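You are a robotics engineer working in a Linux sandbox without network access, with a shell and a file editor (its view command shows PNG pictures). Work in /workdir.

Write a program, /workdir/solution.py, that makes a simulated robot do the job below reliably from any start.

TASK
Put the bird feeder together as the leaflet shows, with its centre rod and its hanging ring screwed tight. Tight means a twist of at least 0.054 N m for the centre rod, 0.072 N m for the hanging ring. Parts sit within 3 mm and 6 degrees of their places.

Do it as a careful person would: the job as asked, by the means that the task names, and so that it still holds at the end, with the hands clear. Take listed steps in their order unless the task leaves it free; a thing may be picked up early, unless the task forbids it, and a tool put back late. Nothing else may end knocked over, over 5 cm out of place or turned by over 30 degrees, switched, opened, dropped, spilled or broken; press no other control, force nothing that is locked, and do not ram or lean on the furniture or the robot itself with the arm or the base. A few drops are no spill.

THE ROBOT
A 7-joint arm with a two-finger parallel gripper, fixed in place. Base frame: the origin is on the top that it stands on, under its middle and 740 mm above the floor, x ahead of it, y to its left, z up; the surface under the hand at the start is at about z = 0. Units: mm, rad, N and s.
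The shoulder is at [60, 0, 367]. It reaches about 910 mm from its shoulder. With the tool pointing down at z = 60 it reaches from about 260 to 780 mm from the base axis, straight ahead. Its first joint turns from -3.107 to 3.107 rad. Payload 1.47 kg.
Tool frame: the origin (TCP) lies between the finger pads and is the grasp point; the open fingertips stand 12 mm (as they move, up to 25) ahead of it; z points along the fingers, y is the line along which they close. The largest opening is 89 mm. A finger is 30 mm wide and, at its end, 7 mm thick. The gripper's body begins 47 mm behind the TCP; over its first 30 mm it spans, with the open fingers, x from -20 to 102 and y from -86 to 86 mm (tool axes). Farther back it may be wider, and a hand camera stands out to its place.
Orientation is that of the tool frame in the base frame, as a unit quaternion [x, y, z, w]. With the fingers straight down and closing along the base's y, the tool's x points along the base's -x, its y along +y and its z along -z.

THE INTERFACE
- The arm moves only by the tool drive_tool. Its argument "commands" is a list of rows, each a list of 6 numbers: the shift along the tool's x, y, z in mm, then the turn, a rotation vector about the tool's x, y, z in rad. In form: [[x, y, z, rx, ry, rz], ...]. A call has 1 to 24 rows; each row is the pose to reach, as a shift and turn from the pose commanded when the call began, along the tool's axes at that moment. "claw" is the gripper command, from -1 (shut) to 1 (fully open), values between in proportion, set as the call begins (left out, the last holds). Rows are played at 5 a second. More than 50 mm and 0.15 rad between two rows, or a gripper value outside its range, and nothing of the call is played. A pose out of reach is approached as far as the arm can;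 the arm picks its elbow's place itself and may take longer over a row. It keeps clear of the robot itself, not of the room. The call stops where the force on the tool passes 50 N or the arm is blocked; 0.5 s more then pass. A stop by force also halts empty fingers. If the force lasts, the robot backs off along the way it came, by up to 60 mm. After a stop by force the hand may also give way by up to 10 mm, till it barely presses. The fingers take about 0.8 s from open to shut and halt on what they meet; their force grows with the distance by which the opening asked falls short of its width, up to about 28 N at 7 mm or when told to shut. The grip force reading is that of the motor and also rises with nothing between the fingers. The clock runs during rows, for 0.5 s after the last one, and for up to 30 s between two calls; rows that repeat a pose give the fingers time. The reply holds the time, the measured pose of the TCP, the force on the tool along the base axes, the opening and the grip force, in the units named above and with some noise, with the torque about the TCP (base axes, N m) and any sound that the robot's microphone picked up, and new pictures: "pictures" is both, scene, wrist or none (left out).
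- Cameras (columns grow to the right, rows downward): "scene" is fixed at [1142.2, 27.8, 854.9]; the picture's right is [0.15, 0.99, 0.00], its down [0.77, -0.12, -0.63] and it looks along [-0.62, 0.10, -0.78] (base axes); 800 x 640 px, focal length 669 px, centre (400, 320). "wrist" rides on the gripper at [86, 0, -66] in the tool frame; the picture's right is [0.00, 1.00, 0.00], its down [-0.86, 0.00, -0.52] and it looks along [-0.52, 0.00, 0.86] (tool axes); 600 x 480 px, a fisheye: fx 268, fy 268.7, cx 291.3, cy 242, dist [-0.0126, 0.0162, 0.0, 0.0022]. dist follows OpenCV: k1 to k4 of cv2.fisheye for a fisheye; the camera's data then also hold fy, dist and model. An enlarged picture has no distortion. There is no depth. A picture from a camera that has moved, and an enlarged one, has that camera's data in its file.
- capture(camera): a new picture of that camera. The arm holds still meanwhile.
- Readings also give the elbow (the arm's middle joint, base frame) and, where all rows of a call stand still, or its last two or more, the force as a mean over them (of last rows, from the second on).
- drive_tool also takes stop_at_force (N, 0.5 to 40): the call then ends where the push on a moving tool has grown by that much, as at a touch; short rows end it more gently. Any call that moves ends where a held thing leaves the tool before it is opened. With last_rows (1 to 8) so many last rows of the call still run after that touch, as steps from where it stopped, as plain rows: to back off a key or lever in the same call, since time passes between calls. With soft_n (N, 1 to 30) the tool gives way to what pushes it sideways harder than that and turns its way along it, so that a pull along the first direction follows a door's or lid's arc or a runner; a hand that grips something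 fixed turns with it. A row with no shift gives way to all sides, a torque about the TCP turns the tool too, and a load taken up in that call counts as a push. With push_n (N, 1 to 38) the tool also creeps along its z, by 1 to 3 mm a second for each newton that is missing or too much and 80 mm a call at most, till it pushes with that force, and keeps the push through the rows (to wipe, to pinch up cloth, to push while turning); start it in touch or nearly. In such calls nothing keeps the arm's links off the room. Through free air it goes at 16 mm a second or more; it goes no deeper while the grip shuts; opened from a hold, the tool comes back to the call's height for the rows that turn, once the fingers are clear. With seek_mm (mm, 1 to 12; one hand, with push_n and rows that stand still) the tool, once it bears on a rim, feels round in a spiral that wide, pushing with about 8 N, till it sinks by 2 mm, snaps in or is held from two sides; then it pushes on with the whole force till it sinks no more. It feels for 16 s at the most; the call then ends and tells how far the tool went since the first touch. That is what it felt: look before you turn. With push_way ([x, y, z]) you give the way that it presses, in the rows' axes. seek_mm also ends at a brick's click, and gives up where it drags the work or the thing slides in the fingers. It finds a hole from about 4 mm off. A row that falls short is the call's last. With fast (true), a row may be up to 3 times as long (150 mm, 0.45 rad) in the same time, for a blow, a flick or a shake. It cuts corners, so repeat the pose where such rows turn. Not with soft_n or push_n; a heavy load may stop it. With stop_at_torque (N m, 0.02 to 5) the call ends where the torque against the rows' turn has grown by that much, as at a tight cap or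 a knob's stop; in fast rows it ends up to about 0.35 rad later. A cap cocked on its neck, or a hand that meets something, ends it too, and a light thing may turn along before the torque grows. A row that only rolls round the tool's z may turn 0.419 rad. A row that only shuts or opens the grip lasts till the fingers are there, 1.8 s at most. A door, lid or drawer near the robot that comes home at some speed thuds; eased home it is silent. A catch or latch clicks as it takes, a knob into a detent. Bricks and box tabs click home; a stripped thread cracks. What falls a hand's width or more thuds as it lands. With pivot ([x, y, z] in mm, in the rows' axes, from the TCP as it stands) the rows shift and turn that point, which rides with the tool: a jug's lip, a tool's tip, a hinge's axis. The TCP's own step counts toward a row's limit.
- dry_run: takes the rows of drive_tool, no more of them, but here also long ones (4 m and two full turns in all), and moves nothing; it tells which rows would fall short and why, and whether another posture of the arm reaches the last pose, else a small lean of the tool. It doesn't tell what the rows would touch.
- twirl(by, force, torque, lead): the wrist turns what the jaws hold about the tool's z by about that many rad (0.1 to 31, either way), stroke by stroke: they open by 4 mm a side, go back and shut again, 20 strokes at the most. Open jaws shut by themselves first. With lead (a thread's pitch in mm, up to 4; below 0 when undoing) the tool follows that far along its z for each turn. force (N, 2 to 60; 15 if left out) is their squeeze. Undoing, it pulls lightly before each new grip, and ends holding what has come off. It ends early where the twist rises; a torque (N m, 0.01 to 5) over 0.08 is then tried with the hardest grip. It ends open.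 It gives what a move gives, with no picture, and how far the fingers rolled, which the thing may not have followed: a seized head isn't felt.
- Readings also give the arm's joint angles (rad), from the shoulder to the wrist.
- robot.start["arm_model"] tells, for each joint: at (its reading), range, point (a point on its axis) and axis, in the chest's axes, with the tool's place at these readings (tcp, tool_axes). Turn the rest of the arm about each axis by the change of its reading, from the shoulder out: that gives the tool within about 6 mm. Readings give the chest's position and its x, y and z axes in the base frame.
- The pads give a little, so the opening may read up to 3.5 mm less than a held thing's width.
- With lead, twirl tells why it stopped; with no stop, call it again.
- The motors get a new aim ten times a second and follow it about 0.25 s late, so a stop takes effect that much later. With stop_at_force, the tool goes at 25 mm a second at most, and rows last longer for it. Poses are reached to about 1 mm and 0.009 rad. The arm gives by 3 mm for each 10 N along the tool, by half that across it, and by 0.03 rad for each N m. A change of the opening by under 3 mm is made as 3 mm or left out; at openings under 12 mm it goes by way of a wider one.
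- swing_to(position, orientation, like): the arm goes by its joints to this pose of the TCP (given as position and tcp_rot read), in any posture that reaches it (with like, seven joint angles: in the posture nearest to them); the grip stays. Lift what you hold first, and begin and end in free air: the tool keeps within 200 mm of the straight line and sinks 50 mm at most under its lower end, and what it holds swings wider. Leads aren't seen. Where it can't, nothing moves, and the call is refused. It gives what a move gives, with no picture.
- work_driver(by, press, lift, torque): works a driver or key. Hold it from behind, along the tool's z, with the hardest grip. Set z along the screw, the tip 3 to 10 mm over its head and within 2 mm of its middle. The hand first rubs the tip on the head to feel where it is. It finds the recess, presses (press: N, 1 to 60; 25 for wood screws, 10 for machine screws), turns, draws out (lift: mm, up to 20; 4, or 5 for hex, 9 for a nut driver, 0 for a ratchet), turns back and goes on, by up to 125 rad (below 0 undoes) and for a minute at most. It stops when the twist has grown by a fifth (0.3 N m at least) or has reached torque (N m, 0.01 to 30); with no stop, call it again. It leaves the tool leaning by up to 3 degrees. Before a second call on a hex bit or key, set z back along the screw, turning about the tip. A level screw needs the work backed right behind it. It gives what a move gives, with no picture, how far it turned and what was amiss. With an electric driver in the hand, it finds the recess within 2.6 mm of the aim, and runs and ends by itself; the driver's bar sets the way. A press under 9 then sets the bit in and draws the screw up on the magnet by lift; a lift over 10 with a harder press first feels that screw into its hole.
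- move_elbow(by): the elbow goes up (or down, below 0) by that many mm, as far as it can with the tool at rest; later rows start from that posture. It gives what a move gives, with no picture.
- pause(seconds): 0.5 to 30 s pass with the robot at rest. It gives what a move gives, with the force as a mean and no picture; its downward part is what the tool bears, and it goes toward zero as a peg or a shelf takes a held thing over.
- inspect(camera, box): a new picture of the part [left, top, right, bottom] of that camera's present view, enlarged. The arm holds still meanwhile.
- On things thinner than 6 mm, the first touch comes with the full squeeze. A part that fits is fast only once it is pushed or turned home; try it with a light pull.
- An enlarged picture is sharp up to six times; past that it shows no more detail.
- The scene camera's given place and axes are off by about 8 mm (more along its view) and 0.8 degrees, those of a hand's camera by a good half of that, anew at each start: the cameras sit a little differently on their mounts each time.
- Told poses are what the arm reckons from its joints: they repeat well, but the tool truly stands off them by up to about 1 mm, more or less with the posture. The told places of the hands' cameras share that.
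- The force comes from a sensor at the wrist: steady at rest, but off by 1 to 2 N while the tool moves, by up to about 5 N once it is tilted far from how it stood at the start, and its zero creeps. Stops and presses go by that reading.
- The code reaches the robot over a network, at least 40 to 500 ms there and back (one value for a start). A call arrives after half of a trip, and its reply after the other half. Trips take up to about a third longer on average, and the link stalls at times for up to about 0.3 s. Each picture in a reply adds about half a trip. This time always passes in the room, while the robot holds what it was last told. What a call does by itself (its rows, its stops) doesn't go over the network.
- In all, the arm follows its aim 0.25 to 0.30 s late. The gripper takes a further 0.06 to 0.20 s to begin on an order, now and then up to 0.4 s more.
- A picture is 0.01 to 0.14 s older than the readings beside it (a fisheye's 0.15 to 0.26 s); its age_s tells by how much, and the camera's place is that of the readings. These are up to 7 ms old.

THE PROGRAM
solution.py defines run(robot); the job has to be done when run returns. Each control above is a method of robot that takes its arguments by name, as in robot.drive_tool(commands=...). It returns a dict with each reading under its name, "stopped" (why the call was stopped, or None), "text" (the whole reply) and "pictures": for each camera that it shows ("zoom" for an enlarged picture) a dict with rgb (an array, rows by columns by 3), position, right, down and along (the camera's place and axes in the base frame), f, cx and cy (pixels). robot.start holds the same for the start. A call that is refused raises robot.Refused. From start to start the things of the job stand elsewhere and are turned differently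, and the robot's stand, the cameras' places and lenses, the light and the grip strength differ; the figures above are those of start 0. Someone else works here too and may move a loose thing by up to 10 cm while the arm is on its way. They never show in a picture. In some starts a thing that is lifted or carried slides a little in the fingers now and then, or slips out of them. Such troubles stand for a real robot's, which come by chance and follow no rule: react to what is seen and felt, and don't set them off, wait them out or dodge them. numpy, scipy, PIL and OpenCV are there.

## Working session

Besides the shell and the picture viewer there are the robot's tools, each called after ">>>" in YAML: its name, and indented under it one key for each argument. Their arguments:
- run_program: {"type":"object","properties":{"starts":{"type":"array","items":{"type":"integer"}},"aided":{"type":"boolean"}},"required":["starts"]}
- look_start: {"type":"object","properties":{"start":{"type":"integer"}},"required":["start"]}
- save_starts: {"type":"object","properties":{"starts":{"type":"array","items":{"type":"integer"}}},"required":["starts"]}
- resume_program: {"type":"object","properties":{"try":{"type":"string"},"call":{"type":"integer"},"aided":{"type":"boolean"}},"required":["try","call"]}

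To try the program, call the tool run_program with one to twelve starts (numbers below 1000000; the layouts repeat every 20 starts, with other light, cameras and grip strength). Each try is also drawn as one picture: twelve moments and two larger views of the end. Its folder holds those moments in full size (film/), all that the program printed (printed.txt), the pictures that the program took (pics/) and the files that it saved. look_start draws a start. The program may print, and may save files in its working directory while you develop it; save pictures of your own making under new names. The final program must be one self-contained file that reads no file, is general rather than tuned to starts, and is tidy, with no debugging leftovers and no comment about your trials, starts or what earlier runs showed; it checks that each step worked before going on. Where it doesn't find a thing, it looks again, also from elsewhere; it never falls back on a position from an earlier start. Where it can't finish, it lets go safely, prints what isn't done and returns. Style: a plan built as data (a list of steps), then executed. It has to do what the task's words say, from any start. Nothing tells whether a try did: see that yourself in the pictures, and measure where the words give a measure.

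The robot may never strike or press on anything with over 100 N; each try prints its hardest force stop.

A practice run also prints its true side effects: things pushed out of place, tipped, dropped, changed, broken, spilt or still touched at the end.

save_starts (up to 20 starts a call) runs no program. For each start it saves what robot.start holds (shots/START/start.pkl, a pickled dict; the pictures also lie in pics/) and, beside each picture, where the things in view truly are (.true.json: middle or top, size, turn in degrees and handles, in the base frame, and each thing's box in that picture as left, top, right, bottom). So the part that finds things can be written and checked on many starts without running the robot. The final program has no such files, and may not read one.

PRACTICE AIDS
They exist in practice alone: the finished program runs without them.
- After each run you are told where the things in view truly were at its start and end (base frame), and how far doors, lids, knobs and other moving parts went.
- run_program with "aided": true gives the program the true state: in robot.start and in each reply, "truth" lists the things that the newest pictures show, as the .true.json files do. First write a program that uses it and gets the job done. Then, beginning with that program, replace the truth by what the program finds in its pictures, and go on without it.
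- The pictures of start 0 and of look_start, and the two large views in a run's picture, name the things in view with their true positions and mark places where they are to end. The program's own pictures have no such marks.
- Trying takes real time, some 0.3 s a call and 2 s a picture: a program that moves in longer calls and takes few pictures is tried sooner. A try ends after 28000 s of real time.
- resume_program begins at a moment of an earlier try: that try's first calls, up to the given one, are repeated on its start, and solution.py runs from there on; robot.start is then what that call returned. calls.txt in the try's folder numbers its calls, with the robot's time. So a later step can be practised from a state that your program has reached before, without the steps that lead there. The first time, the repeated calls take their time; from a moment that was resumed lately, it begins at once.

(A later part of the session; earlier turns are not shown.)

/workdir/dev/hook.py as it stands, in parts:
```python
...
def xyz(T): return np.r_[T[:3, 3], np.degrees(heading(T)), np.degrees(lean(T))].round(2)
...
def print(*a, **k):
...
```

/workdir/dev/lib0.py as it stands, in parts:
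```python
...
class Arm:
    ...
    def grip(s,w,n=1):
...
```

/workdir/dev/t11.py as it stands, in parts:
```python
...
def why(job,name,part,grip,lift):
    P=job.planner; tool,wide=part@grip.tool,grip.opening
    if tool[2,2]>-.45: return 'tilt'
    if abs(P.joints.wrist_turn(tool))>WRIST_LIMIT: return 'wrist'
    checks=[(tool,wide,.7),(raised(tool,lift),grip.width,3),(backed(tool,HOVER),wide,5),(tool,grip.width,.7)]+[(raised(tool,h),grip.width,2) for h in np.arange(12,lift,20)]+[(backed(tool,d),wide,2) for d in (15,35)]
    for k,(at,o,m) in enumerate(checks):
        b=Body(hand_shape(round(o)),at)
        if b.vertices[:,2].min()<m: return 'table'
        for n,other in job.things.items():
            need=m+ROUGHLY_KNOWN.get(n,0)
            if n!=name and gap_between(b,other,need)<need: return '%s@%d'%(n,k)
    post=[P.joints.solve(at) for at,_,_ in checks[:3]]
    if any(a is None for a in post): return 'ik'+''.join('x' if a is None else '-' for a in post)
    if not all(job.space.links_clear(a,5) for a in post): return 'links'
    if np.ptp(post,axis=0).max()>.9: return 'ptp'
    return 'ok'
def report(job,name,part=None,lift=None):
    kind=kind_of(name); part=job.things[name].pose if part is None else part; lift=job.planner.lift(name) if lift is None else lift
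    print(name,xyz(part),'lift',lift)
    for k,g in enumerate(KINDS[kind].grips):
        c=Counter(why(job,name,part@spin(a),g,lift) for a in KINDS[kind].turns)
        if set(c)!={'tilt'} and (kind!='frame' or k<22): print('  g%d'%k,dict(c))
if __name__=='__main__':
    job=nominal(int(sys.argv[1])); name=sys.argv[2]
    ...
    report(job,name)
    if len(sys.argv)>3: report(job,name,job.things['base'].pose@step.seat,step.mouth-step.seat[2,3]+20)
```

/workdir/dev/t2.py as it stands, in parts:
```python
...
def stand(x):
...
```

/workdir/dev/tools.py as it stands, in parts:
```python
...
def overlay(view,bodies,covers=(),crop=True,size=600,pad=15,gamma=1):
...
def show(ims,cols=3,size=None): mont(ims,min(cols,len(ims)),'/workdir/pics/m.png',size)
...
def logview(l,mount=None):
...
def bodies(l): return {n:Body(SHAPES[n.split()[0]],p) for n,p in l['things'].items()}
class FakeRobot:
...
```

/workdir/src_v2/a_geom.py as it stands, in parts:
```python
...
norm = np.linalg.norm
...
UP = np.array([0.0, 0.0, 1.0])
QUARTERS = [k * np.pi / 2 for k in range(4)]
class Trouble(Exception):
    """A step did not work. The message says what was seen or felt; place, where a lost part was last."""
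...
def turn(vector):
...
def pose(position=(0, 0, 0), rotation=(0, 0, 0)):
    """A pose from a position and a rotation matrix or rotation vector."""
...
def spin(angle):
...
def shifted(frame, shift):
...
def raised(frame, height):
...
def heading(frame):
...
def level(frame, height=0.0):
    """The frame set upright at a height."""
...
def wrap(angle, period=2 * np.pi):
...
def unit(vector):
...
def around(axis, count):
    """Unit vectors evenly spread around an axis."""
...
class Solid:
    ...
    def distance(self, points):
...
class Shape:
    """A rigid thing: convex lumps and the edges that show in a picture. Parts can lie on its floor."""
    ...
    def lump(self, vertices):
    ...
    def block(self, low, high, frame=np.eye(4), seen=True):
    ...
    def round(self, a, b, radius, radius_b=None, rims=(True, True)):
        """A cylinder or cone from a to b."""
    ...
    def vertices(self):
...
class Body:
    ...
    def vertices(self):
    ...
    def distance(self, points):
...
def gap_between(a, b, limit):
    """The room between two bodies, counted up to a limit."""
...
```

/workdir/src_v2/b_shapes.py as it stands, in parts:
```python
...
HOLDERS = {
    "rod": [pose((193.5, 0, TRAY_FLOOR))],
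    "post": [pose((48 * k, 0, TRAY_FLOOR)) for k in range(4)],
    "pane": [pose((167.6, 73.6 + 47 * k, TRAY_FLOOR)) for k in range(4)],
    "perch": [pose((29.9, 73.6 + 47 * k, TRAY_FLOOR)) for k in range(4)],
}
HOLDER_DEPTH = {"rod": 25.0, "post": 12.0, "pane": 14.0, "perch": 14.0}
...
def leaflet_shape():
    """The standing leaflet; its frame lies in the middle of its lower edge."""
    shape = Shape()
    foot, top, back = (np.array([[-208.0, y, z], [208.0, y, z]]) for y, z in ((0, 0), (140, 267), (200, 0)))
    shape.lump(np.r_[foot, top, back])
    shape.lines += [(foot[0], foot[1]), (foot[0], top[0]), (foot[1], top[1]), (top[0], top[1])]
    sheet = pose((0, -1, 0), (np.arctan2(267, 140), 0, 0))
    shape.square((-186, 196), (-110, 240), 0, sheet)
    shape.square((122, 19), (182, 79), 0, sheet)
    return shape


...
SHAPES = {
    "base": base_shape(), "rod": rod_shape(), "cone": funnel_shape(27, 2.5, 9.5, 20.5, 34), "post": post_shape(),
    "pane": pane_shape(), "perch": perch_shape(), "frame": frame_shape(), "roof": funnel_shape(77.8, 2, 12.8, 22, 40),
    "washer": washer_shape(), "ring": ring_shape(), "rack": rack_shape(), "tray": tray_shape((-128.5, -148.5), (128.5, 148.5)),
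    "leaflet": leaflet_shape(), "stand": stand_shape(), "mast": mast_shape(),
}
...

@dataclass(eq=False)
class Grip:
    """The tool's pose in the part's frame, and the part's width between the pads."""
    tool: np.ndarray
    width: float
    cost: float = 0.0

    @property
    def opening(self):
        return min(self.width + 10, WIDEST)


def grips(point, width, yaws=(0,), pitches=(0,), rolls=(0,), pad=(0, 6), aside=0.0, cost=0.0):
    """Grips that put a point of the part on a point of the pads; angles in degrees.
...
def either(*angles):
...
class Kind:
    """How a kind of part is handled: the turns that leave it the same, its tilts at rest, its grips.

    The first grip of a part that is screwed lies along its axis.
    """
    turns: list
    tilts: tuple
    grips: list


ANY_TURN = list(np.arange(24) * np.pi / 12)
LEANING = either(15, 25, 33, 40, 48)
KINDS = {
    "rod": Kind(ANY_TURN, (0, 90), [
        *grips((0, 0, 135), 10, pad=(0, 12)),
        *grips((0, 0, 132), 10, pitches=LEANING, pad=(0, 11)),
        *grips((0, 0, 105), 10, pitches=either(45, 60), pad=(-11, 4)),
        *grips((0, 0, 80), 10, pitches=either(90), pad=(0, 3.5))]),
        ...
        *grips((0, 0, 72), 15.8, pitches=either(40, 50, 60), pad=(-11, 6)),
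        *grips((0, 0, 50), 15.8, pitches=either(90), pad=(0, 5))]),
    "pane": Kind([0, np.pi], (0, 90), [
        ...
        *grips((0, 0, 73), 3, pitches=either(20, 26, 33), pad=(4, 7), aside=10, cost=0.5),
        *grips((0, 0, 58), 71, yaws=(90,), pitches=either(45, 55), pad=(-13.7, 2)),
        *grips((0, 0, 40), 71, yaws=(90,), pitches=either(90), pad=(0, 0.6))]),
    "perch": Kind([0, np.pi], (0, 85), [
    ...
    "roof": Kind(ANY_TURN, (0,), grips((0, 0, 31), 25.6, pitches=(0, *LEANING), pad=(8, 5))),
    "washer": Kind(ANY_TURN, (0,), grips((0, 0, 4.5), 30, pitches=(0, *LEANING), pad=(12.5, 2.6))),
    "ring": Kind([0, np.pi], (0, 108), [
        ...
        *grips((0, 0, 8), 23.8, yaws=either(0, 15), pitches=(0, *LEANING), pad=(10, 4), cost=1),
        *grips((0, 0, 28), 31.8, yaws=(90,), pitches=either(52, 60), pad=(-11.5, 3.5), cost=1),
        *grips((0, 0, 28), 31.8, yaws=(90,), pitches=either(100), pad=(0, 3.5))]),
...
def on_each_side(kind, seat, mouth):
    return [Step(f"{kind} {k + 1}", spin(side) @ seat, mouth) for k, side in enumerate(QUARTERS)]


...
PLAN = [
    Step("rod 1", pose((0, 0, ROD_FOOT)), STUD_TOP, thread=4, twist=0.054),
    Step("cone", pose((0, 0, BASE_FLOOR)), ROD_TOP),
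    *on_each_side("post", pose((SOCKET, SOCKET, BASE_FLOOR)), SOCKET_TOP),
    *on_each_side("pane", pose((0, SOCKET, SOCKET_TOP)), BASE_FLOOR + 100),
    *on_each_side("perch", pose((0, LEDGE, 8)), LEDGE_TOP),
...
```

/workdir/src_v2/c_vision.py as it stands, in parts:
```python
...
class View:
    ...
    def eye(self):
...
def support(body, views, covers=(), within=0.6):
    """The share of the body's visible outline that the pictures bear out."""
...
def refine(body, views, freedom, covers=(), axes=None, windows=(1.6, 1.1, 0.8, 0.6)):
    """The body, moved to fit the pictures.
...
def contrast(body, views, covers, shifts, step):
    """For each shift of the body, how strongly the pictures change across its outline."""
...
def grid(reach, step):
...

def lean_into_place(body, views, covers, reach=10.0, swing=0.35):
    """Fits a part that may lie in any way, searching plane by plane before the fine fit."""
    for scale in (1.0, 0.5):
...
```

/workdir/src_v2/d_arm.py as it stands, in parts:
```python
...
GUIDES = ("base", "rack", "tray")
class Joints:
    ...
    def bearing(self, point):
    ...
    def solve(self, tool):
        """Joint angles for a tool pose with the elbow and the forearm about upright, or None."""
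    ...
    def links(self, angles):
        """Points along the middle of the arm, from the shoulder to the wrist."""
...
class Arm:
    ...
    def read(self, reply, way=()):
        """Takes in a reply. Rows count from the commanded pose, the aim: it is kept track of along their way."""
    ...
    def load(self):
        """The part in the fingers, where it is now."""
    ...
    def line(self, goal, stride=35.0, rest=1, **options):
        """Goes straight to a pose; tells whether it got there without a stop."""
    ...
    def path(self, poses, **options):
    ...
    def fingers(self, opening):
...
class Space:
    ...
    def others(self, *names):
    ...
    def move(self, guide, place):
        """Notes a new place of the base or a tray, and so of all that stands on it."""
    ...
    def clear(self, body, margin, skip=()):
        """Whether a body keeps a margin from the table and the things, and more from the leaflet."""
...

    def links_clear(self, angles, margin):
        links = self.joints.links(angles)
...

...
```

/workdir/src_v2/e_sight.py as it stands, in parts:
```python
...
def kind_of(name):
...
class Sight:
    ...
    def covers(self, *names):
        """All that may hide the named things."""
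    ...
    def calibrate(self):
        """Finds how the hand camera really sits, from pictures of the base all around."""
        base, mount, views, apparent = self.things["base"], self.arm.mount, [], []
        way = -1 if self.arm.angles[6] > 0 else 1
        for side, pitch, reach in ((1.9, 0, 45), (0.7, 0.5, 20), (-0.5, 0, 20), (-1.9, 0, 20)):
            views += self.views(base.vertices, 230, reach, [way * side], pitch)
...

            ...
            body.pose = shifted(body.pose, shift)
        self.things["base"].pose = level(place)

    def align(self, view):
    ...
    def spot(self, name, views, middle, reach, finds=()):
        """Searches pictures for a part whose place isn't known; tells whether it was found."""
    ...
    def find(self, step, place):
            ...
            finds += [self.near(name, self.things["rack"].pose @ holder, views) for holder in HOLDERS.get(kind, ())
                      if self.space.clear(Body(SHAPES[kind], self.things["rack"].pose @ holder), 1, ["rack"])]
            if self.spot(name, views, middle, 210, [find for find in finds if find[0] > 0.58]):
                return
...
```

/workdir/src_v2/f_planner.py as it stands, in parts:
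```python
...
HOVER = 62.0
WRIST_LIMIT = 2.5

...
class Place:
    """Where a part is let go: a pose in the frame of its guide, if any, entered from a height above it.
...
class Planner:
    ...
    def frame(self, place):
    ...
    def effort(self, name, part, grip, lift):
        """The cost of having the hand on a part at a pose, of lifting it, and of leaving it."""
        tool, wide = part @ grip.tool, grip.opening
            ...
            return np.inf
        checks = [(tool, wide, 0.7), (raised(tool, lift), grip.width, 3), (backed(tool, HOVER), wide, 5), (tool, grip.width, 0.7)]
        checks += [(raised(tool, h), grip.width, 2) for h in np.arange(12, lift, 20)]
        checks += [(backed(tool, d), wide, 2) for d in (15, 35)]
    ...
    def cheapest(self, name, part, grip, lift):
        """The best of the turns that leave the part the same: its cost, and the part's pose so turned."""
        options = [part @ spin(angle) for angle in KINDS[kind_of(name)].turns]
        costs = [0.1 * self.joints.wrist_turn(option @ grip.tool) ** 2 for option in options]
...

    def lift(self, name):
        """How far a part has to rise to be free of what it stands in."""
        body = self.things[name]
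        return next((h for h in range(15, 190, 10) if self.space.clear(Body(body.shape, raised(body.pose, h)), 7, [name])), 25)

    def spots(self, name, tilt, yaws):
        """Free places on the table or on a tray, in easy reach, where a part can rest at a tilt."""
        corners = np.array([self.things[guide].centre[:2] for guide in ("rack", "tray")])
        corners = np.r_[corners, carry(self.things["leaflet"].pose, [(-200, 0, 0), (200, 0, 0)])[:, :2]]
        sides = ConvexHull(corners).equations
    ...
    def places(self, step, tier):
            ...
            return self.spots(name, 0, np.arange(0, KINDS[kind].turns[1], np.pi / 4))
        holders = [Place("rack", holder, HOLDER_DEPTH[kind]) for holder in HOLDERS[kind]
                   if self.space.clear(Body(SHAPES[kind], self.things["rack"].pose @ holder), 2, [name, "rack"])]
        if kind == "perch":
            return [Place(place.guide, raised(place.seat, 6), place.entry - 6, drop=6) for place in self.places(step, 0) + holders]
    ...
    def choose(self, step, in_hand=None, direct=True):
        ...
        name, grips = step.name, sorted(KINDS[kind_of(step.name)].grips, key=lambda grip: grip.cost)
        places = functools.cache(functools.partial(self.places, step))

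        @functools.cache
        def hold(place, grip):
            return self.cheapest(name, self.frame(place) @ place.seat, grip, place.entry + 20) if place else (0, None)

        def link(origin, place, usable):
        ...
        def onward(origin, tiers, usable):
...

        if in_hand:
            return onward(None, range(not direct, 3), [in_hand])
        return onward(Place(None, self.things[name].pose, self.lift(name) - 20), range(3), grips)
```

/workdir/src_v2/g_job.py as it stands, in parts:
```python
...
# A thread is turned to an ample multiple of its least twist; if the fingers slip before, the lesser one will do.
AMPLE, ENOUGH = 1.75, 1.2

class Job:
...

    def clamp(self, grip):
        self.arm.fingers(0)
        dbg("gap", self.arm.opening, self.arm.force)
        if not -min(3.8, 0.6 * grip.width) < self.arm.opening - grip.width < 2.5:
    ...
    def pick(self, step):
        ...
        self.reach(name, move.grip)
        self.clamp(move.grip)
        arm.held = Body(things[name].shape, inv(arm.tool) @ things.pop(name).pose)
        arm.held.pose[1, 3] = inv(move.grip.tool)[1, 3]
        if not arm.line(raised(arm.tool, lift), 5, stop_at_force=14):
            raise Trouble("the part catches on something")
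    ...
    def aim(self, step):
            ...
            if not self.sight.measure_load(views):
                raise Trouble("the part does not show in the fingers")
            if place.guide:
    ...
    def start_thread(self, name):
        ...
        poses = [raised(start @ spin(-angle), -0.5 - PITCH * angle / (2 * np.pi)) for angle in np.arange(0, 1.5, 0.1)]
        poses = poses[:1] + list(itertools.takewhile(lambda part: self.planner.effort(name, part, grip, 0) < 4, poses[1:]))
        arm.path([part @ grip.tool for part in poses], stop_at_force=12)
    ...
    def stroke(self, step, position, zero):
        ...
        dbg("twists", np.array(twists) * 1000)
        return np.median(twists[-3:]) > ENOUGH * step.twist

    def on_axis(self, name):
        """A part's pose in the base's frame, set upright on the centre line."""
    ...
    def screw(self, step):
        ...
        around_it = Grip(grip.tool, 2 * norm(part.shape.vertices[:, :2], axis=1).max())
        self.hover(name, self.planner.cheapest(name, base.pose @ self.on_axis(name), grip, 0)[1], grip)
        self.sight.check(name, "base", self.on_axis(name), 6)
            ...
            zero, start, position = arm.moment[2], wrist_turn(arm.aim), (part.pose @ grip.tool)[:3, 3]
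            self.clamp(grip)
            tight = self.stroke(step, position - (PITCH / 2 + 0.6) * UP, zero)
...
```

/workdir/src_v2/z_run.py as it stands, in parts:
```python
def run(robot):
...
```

View /workdir/pics/m.png

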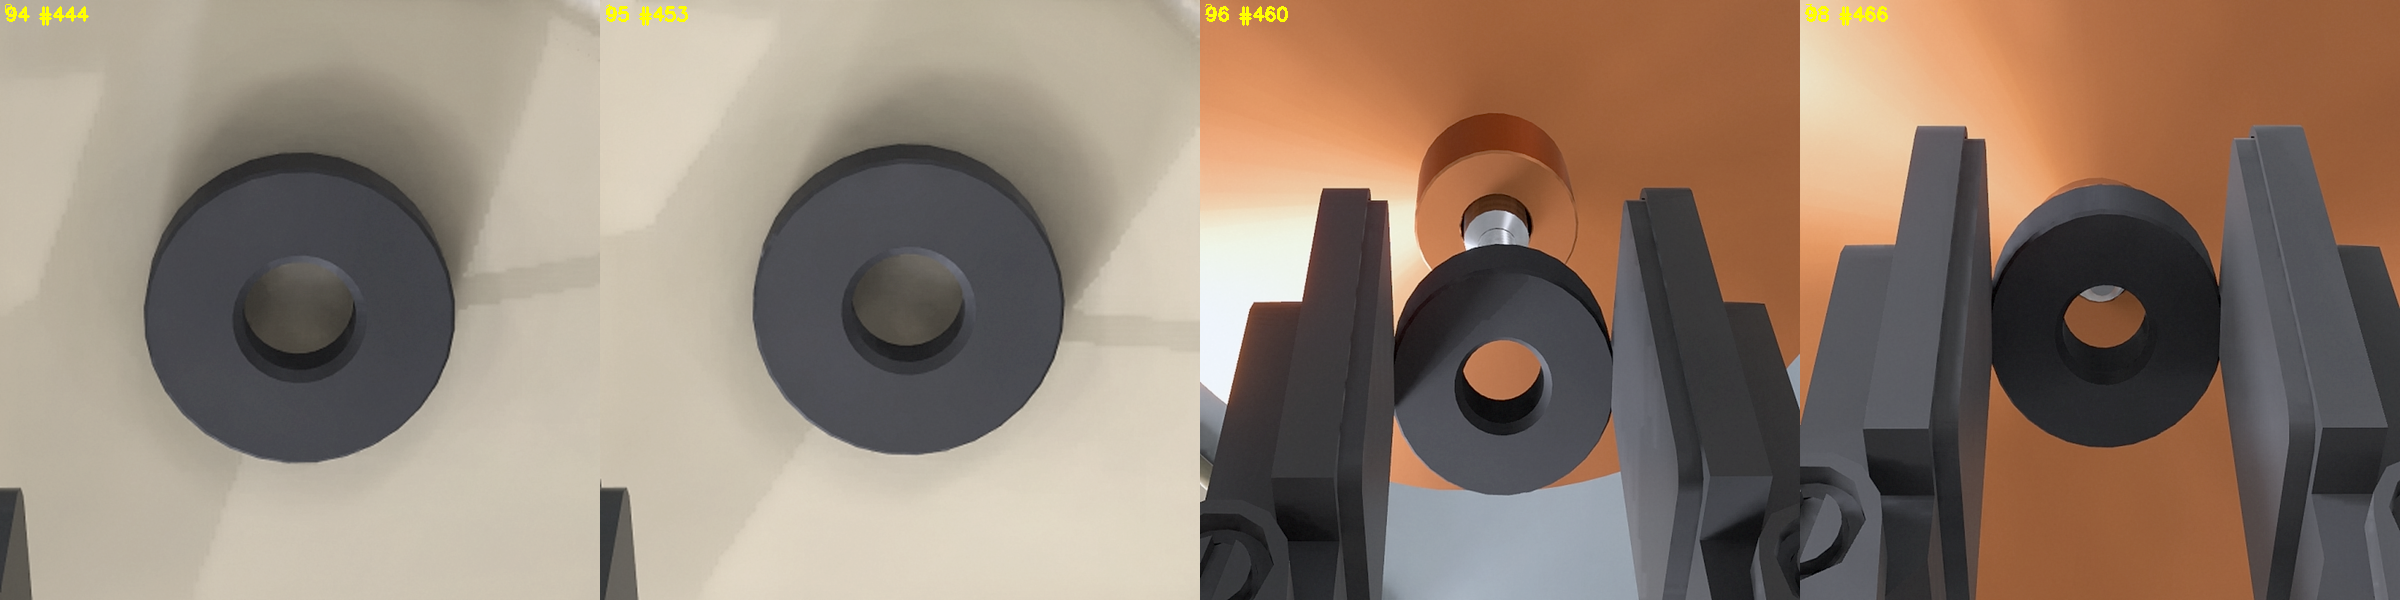

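```bash
cd /workdir; grep "claw" runs/017_start0/calls.log | sed 's/.*claw.: \([-0-9.]*\).*gap \([0-9.]*\).*/\1 \2/' | awk '$1>-1{printf "%.1f:%s ", ($1+1)*44.5, $2}' | cut -c1-700; echo; cd dev; cat > t12.py <<'E'
from t11 import *
def state(run,tag=None):
    s=int(run.split('start')[1]); job=Job(FakeRobot(0))
    if tag: st=pickle.load(open(f'/workdir/runs/{run}/state_{tag}.pkl','rb')); th=st['things']; job.sight.feeder[:]=st['feeder']
    else: st=load(run); th=st['things']
    job.things.update({n:Body(SHAPES[kind_of(n)],p) for n,p in th.items()}); job.arm.mount=st['mount']; return job
if __name__=='__main__':
    job=state('017_start1'); report(job,'post 4'); report(job,'perch 2')
    job=state('017_start5'); step=PLAN[6]; report(job,'pane 1',job.things['base'].pose@step.seat,102)
    print(xyz(job.things['leaflet'].pose),xyz(job.things['base'].pose))
E
timeout 200 python3 t12.py; python3 v.py 017_start1 "6,7,45,46" n 4
```

```text
20.0:19.9 20.0:19.6 20.0:19.6 20.0:19.6 20.0:19.6 20.0:19.6 20.0:19.6 20.0:19.6 20.0:19.6 20.0:19.6 20.0:19.6 29.0:28.7 29.0:28.7 25.8:25.2 25.8:25.2 25.8:26.2 25.8:26.2 13.0:13.3 13.0:12.9 13.0:12.9 13.0:12.9 13.0:12.9 22.0:22.0 22.0:22.4 22.0:22.4 22.0:21.7 22.0:21.7 31.4:31.5 31.4:30.8 35.6:36.0 35.6:35.7 40.0:39.5 40.0:39.5 40.0:39.5 15.6:15.7 15.6:16.1 41.1:40.9 41.1:40.9 41.1:40.9 41.1:40.9 41.1:40.9 41.1:40.9 41.1:40.9 41.1:40.9 41.1:40.9 41.1:40.9 41.1:40.9 41.1:40.9 

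post 4 [443.86 326.42  13.98 -47.29  91.13] lift 25
  g5 {'tilt': 3, 'wrist': 1}
  g6 {'tilt': 3, 'table': 1}
  g7 {'tilt': 3, 'wrist': 1}
  g8 {'tilt': 3, 'table': 1}
  g9 {'tilt': 3, 'wrist': 1}
  g10 {'tilt': 3, 'table': 1}
  g11 {'tilt': 3, 'wrist': 1}
  g12 {'tilt': 3, 'rack@0': 1}
  g13 {'tilt': 3, 'wrist': 1}
  g14 {'tilt': 3, 'rack@0': 1}
  g15 {'tilt': 3, 'wrist': 1}
  g16 {'tilt': 3, 'rack@0': 1}
  g17 {'tilt': 3, 'wrist': 1}
  g18 {'tilt': 3, 'rack@0': 1}
perch 2 [470.05 374.49  16.93 -60.09 104.54] lift 25
  g35 {'tilt': 1, 'wrist': 1}
  g36 {'pane 1@0': 1, 'tilt': 1}
  g37 {'tilt': 1, 'wrist': 1}
  g38 {'pane 1@0': 1, 'tilt': 1}
  g39 {'wrist': 1, 'tilt': 1}
  g40 {'tilt': 1, 'rack@0': 1}
  g41 {'wrist': 1, 'tilt': 1}
  g42 {'tilt': 1, 'rack@0': 1}
  g43 {'tilt': 1, 'table': 1}
  g44 {'table': 1, 'tilt': 1}
pane 1 [402.41  95.2   26.    34.25   0.  ] lift 102
  g0 {'ik--x': 1, 'wrist': 1}
  g1 {'ok': 1, 'wrist': 1}
  g2 {'ik-xx': 1, 'wrist': 1}
  g3 {'ok': 1, 'wrist': 1}
  g4 {'post 2@9': 1, 'wrist': 1}
  g5 {'post 1@9': 1, 'wrist': 1}
  g6 {'ptp': 1, 'wrist': 1}
  g7 {'ok': 1, 'wrist': 1}
  g8 {'ik--x': 1, 'wrist': 1}
  g9 {'ok': 1, 'wrist': 1}
  g10 {'ik--x': 1, 'wrist': 1}
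  g11 {'ok': 1, 'wrist': 1}
  g12 {'rod 1@0': 1, 'post 1@0': 1}
  g13 {'leaflet@0': 1, 'rod 1@0': 1}
  g14 {'rod 1@0': 1, 'post 1@0': 1}
  g15 {'leaflet@0': 1, 'rod 1@0': 1}
[372.47 231.77   0.    45.03   0.  ] [424.92  62.13   0.    34.25   0.  ]
```

View /workdir/pics/m.png

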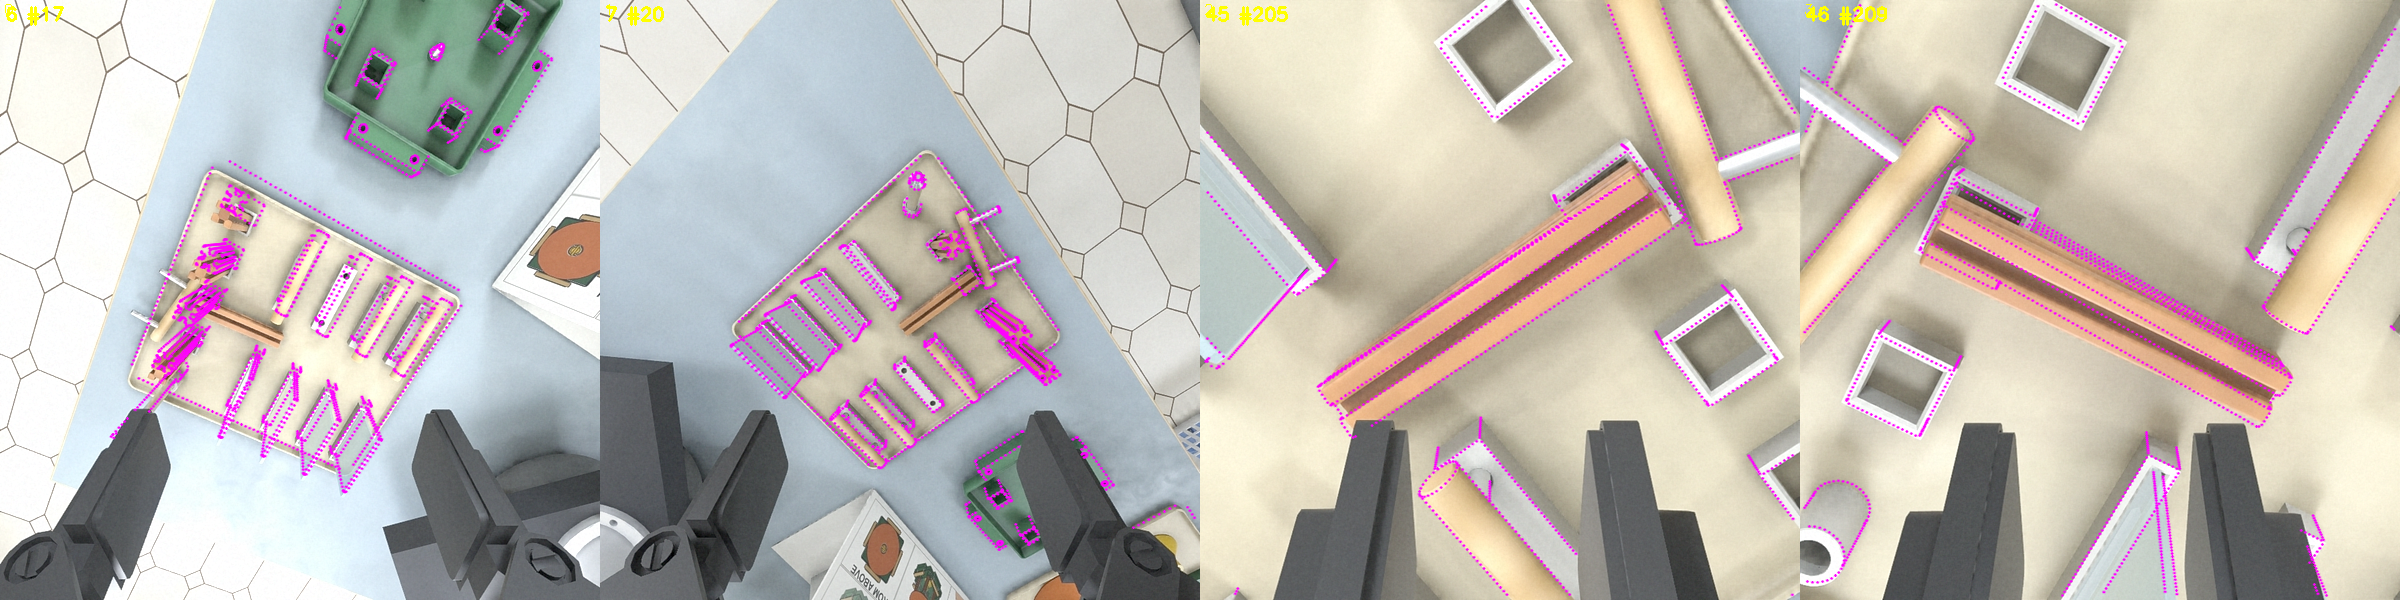

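```bash
cd /workdir/dev; python3 - <<'E'
from t12 import *
job=state('017_start1'); print(xyz(job.things['leaflet'].pose), job.arm.joints.low, job.arm.joints.high)
for step in PLAN[:14]: job.things[step.name].pose=job.things['base'].pose@step.seat
for name in('frame','washer'):
    G=KINDS[name].grips; part=job.things[name].pose; n=0
    for k,g in enumerate(G):
        for a in KINDS[name].turns:
            w=why(job,name,part@spin(a),g,15)
            if w in('links','ok') and n<7:
                q=job.arm.joints.solve(part@spin(a)@g.tool); Lk=job.arm.joints.links(q); n+=1
                print(name,k,w,q,[round(job.things[x].distance(Lk).min()) for x in('leaflet','mast','rod 1')],Lk[job.things['leaflet'].distance(Lk).argmin()])
S=Shape(); S.block((-155, -131, 68), (137.5, 217, 101.5))
L=load('017_start5'); ims=[]; job=state('017_start5')
for l in L['views'][8:10]:
    v=logview(l); ims.append(overlay(v,[Body(S,np.eye(4)),job.things['ring']],crop=False,size=700,gamma=.6))
show(ims,2)
E
```

```text
[ 485.97 -127.65    0.    128.82    0.  ] [-2.97 -1.94 -2.97  0.03 -2.97 -1.58 -2.97] [2.97 1.98 2.97 3.08 2.97 3.03 2.97]
frame 9 ok [ 0.01  1.56 -0.33  0.61 -0.65  0.49  1.4 ] [68, 207, 77] [206.59   2.1  368.51]
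frame 10 ok [ 0.01  1.56 -0.33  0.61 -0.65  0.49 -1.75] [68, 207, 77] [206.59   2.11 368.52]
frame 18 links [-0.05  1.48 -0.23  0.74 -0.31  0.31  0.79] [61, 207, 101] [205.86  -7.69 379.58]
frame 20 ok [ 0.05  1.48 -0.46  0.89 -0.38  0.1   1.06] [73, 207, 100] [205.77   7.51 380.83]
frame 27 links [-0.15  1.55 -0.04  0.56 -0.06  0.46  0.16] [50, 207, 118] [204.89 -22.04 370.31]
frame 29 links [-0.13  1.44 -0.09  0.85 -0.06  0.16  0.21] [54, 207, 116] [204.2  -18.19 386.12]
frame 31 links [-0.08  1.45 -0.17  0.96  0.02 -0.09  0.22] [59, 207, 113] [205.05 -10.86 385.33]
washer 3 links [-0.36  1.5   0.09  0.6   0.18  0.67 -0.61] [46, 207, 203] [224.41 -61.23 379.29]
washer 3 links [-0.23  1.47 -0.09  0.65 -0.16  0.63  0.55] [47, 207, 165] [201.97 -33.48 381.44]
washer 3 links [-0.27  1.43 -0.03  0.75 -0.05  0.53  0.17] [49, 207, 177] [227.6  -46.81 392.54]
washer 3 links [-0.32  1.43  0.04  0.75  0.07  0.54 -0.24] [45, 207, 190] [225.21 -54.91 391.9 ]
washer 5 links [-0.42  1.37  0.2   0.93  0.27  0.36 -0.78] [52, 207, 208] [243.12 -82.57 408.73]
washer 5 links [-0.44  1.46  0.2   0.7   0.39  0.62 -1.12] [49, 207, 224] [244.65 -86.71 388.81]
washer 5 links [-0.14  1.43 -0.21  0.77 -0.37  0.56  1.08] [52, 207, 143] [203.73 -20.74 387.  ]
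```

View /workdir/pics/m.png

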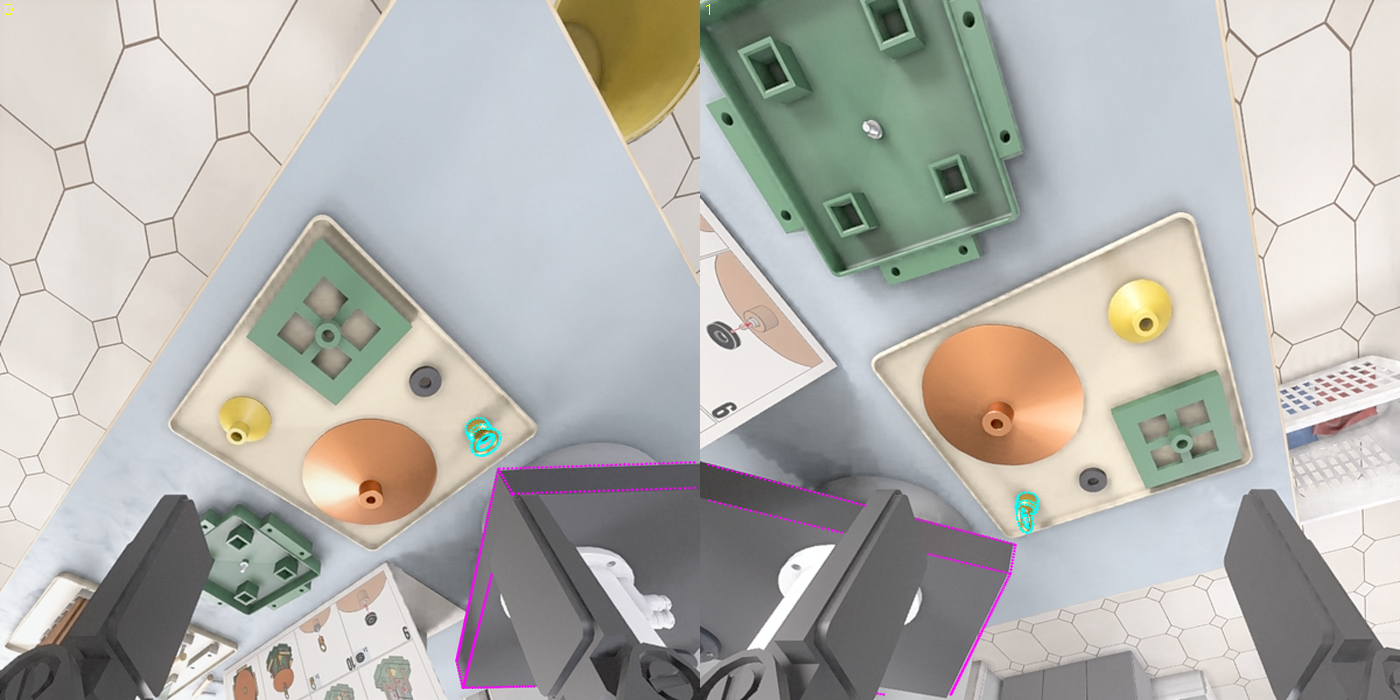

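```bash
cd /workdir; python3 - <<'E'
def edit(p,*pairs):
    s=open('src/'+p).read()
    for a,b in pairs:
        assert a in s,(p,a)
        s=s.replace(a,b)
    open('src/'+p,'w').write(s)
open('dev/ed.py','w').write('''def edit(p,*pairs):
    p='/workdir/src/'+p; s=open(p).read()
    for a,b in pairs:
        assert a in s,(p,a)
        s=s.replace(a,b)
    open(p,'w').write(s)
def cut(p,a,b,new):
    p='/workdir/src/'+p; s=open(p).read(); i=s.index(a); j=s.index(b,i) if b else len(s)
    open(p,'w').write(s[:i]+new+s[j:])
''')
import sys; sys.path.insert(0,'dev'); from ed import *
edit('b_shapes.py',
('    shape.lump(np.r_[foot, top, back])','    shape.lump(np.r_[foot, top, top + (0, 4, 0), back])'),
('''    """The tool's pose in the part's frame, and the part's width between the pads."""
    tool: np.ndarray
    width: float
    cost: float = 0.0
''','''    """The tool's pose in the part's frame, and the part's width between the pads."""
    tool: np.ndarray
    width: float
    cost: float = 0.0
'''),
('''    """How a kind of part is handled: the turns that leave it the same, its tilts at rest, its grips.

    The first grip of a part that is screwed lies along its axis.
    """
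    turns: list
    tilts: tuple
    grips: list
''','''    """How a kind of part is handled: the turns that leave it the same, its tilts at rest, its grips.

    The first grip of a part that is screwed lies along its axis. A part that is the same
    upside down has its length given. On a soft part the fingers close only as far as shut.
    """
    turns: list
    tilts: tuple
    grips: list
    length: float = 0.0
    shut: float = 0.0

    @functools.cached_property
    def symmetries(self):
        ends = [np.eye(4), pose(self.length * UP, (np.pi, 0, 0))] if self.length else [np.eye(4)]
        return [end @ spin(angle) for end in ends for angle in self.turns]
'''),
('''        *grips((0, 0, 50), 15.8, pitches=either(90), pad=(0, 5))]),''','''        *grips((0, 0, 50), 15.8, pitches=either(90), pad=(0, 5))], length=100),'''),
('''        *grips((0, 0, 58), 71,''','''        *grips((0, 0, 74), 3, pitches=either(15), pad=(4, 6), aside=14, cost=1.2),
        *grips((0, 0, 58), 71,'''),
('''pitches=either(90), pad=(0, 0.6))]),''','''pitches=either(90), pad=(0, 0.6))], length=80),'''),
('''grips((0, 0, 4.5), 30, pitches=(0, *LEANING), pad=(12.5, 2.6))),''','''grips((0, 0, 5), 30.9, pitches=(0, *LEANING), pad=(9.5, 2.6)), length=7, shut=29),'''),
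('''        *grips((0, 0, 28), 31.8, yaws=(90,), pitches=either(52, 60)''','''        *grips((0, 0, 28), 31.8, yaws=(90,), pitches=(0, *LEANING), pad=(4, 6), cost=1),
        *grips((0, 0, 28), 31.8, yaws=(90,), pitches=either(52, 60)'''),
('''    return [Step(f"{kind} {k + 1}", spin(side) @ seat, mouth) for k, side in enumerate(QUARTERS)]''',
 '''    return [Step(f"{kind} {k}", spin(QUARTERS[side]) @ seat, mouth) for k, side in enumerate((0, 2, 1, 3), 1)]'''),
)
cut('c_vision.py','def lean_into_place',None,'''def lean_into_place(body, views, covers, reach):
    """Fits a part that may lie in any way: it is turned about one axis after another, and slid all ways each time."""
    for step, swing in ((reach / 4, 0.3), (reach / 7, 0.15), (0.7, 0.06)):
        shifts = np.array(list(itertools.product(grid(4 * step, step), repeat=3)))
        for axis in (UP, *around(UP, 4)[:2] @ turn((0, 0, heading(body.pose))).T):
            best = -1, None
            for angle in grid(swing, 1.3 * step / body.shape.radius):
                turned = Body(body.shape, pose(body.centre, angle * axis) @ pose(-body.centre) @ body.pose)
                scores = contrast(turned, views, covers, shifts, step) * (turned.vertices[:, 2].min() + shifts[:, 2] > -step)
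                best = max(best, (scores.max(), shifted(turned.pose, shifts[scores.argmax()])), key=lambda b: b[0])
            body = Body(body.shape, best[1])
    return refine(body, views, (1.5, 1.5, 1.5, 0.04, 0.04, 0.04), covers, windows=(1.2, 0.9, 0.7, 0.6))
''')
edit('e_sight.py',
('''        self.things["base"].pose = level(place)
''','''        outward = self.arm.joints.bearing(place[:3, 3])
        self.things["base"].pose = level(place) @ spin(min(QUARTERS, key=lambda side: abs(wrap(heading(place) + side - outward))))
'''),
('''        """Finds how the hand camera really sits, from pictures of the base all around."""''','''        """Finds how the hand camera really sits, from pictures of the base all around.

        The base's x is taken away from the robot, so that the panes that are hardest to reach come first.
        """'''),
)
edit('f_planner.py',
('''        """The cost of having the hand on a part at a pose, of lifting it, and of leaving it."""''','''        """The cost of having the hand on a part at a pose, of shifting it by lift, and of leaving it."""'''),
('''(raised(tool, lift), grip.width, 3)''','''(shifted(tool, lift), grip.width, 3)'''),
('''[(raised(tool, h), grip.width, 2) for h in np.arange(12, lift, 20)]''','''[(shifted(tool, length * unit(lift)), grip.width, 2) for length in np.arange(12, norm(lift), 20)]'''),
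('''[part @ spin(angle) for angle in KINDS[kind_of(name)].turns]''','''[part @ symmetry for symmetry in KINDS[kind_of(name)].symmetries]'''),
('WRIST_LIMIT = 2.5','WRIST_LIMIT = 2.6'),
('''        holders = [Place("rack", holder, HOLDER_DEPTH[kind]) for holder in HOLDERS[kind]
                   if self.space.clear(Body(SHAPES[kind], self.things["rack"].pose @ holder), 2, [name, "rack"])]
''','''        holders = [Place("rack", holder, HOLDER_DEPTH[kind]) for holder in HOLDERS[kind]]
        holders += [Place("base", later.seat, entry) for later in PLAN[PLAN.index(step) + 1:] if kind_of(later.name) == kind]
        holders = [place for place in holders if self.space.vacant(kind, self.frame(place) @ place.seat, name)]
'''),
('''            return self.cheapest(name, self.frame(place) @ place.seat, grip, place.entry + 20) if place else (0, None)
''','''            if place:
                return self.cheapest(name, self.frame(place) @ place.seat, grip, (place.entry + 20) * UP)
            return (0, None) if in_hand else self.cheapest(name, self.things[name].pose, grip, lift)
'''),
('''        places = functools.cache(functools.partial(self.places, step))
''','''        places, lift = functools.cache(functools.partial(self.places, step)), None if in_hand else self.lift(name)
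'''),
('''        if in_hand:
            return onward(None, range(not direct, 3), [in_hand])
        return onward(Place(None, self.things[name].pose, self.lift(name) - 20), range(3), grips)
''','''        return onward(None, range(0 if direct else 1, 3), [in_hand] if in_hand else grips)
'''),
)
cut('f_planner.py','    def lift(self','    def spots','''    def lift(self, name):
        """The shift that frees a part from what it stands in: upward, or outward from under the robot's stand."""
        body, way = self.things[name], UP
        if gap_between(Body(body.shape, raised(body.pose, 50)), self.things["stand"], 8) < 8:
            way = unit(body.centre * (1, 1, 0)) + 0.3 * UP
        lifts = [length * way for length in range(15, 190, 10)]
        return next((lift for lift in lifts if self.space.clear(Body(body.shape, shifted(body.pose, lift)), 7, [name])), lifts[1])

''')
edit('b_shapes.py',('''@dataclass
class Step:''','''@dataclass(eq=False)
class Step:'''))
edit('d_arm.py',('''    def links_clear(''','''    def vacant(self, kind, place, name):
        """Whether no part, the named one aside, is in the way of one of that kind at a pose."""
        body = Body(SHAPES[kind], place)
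        return all(gap_between(body, other, 0) > -1.5 for other in self.others(name, *GUIDES))

    def links_clear('''))
edit('e_sight.py',('''                      if self.space.clear(Body(SHAPES[kind], self.things["rack"].pose @ holder), 1, ["rack"])]''','''                      if self.space.vacant(kind, self.things["rack"].pose @ holder, name)]'''))
edit('g_job.py',
('arm.line(raised(arm.tool, lift), 5,','arm.line(shifted(arm.tool, lift), 5,'),
('effort(name, part, grip, 0)','effort(name, part, grip, UP)'),
('self.on_axis(name), grip, 0)','self.on_axis(name), grip, UP)'),
('''    def clamp(self, grip):
        self.arm.fingers(0)''','''    def clamp(self, name, grip):
        self.arm.fingers(KINDS[kind_of(name)].shut)'''),
('self.clamp(move.grip)','self.clamp(name, move.grip)'),('self.clamp(grip)','self.clamp(name, grip)'),
('''                raise Trouble("the part does not show in the fingers")''','''                arm.fingers(0)
                raise Trouble("the part does not show in the fingers")'''),
('np.median(twists[-3:]) > ENOUGH','np.mean(sorted(twists)[-3:]) > ENOUGH'),
('AMPLE, ENOUGH = 1.75, 1.2','AMPLE, ENOUGH = 1.75, 1.35'),
)
E
cd dev; sed -i 's/(raised(tool,lift),grip.width,3)/(shifted(tool,lift),grip.width,3)/; s/(raised(tool,h),grip.width,2) for h in np.arange(12,lift,20)/(shifted(tool,h*unit(lift)),grip.width,2) for h in np.arange(12,norm(lift),20)/; s/why(job,name,part@spin(a),g,lift) for a in KINDS\[kind\].turns/why(job,name,part@a,g,lift) for a in KINDS[kind].symmetries/; s/step.mouth-step.seat\[2,3\]+20)/(step.mouth-step.seat[2,3]+20)*UP)/' t11.py
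cat > t13.py <<'E'
from t12 import *
def at(run,ids,name,bare=False):
    L=load(run); job=state(run); job.things.clear(); job.things.update(bodies(L['views'][ids[-1]+1 if ids[-1]+1<len(L['views']) else ids[-1]])); V=[logview(L['views'][i]) for i in ids]
    return job,V
if __name__=='__main__':
    job,V=at('017_start1',[45,46],'post 4'); b=job.things['post 4']; rng=np.random.default_rng(0)
    for k in range(6):
        s=Body(b.shape,pose(b.centre+rng.uniform(-4,4,3)*(k>0),rng.uniform(-.15,.15,3)*(k>0))@pose(-b.centre)@b.pose)
        t=time.time(); f=lean_into_place(s,V,job.sight.covers('post 4'),9); print(f.centre,xyz(f.pose)[3:],np.degrees(np.arcsin(f.pose[2,0])).round(1),'%.2f'%support(f,V,job.sight.covers('post 4')),'%.1fs'%(time.time()-t))
    job,V=at('017_start1',[6,7],'post 3')
    t=time.time(); job.sight.spot('post 3',V,job.things['rack'].centre,230); print(time.time()-t, job.things.get('post 3') and job.things['post 3'].centre)
    job.things.pop('perch 2');job.sight.spot('perch 2',V,job.things['rack'].centre,230); print(job.things['perch 2'].centre)
E
timeout 400 python3 t13.py
```

```text
[406.06 293.74  18.1 ] [-46.11  97.23] 7.4 0.90 7.9s
[406.76 296.45  16.42] [-46.23  92.03] -7.8 0.72 7.5s
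[406.49 293.18  18.9 ] [-46.75  97.52] 11.9 0.88 8.8s
[405.93 294.27  13.43] [-47.13  89.95] -5.9 0.73 8.1s
[404.69 295.25  18.17] [-43.95  97.21] -10.2 0.84 8.5s
[406.05 293.74  18.1 ] [-46.11  97.24] 7.3 0.89 9.0s
spot post 3 0.61 [435.2  334.78   8.8  -42.87  72.64]
20.3961660861969 [406.05 296.99  23.71]
spot perch 2 0.63 [469.76 375.69   5.31 -58.28  82.09]
[452.01 364.85   8.2 ]
```

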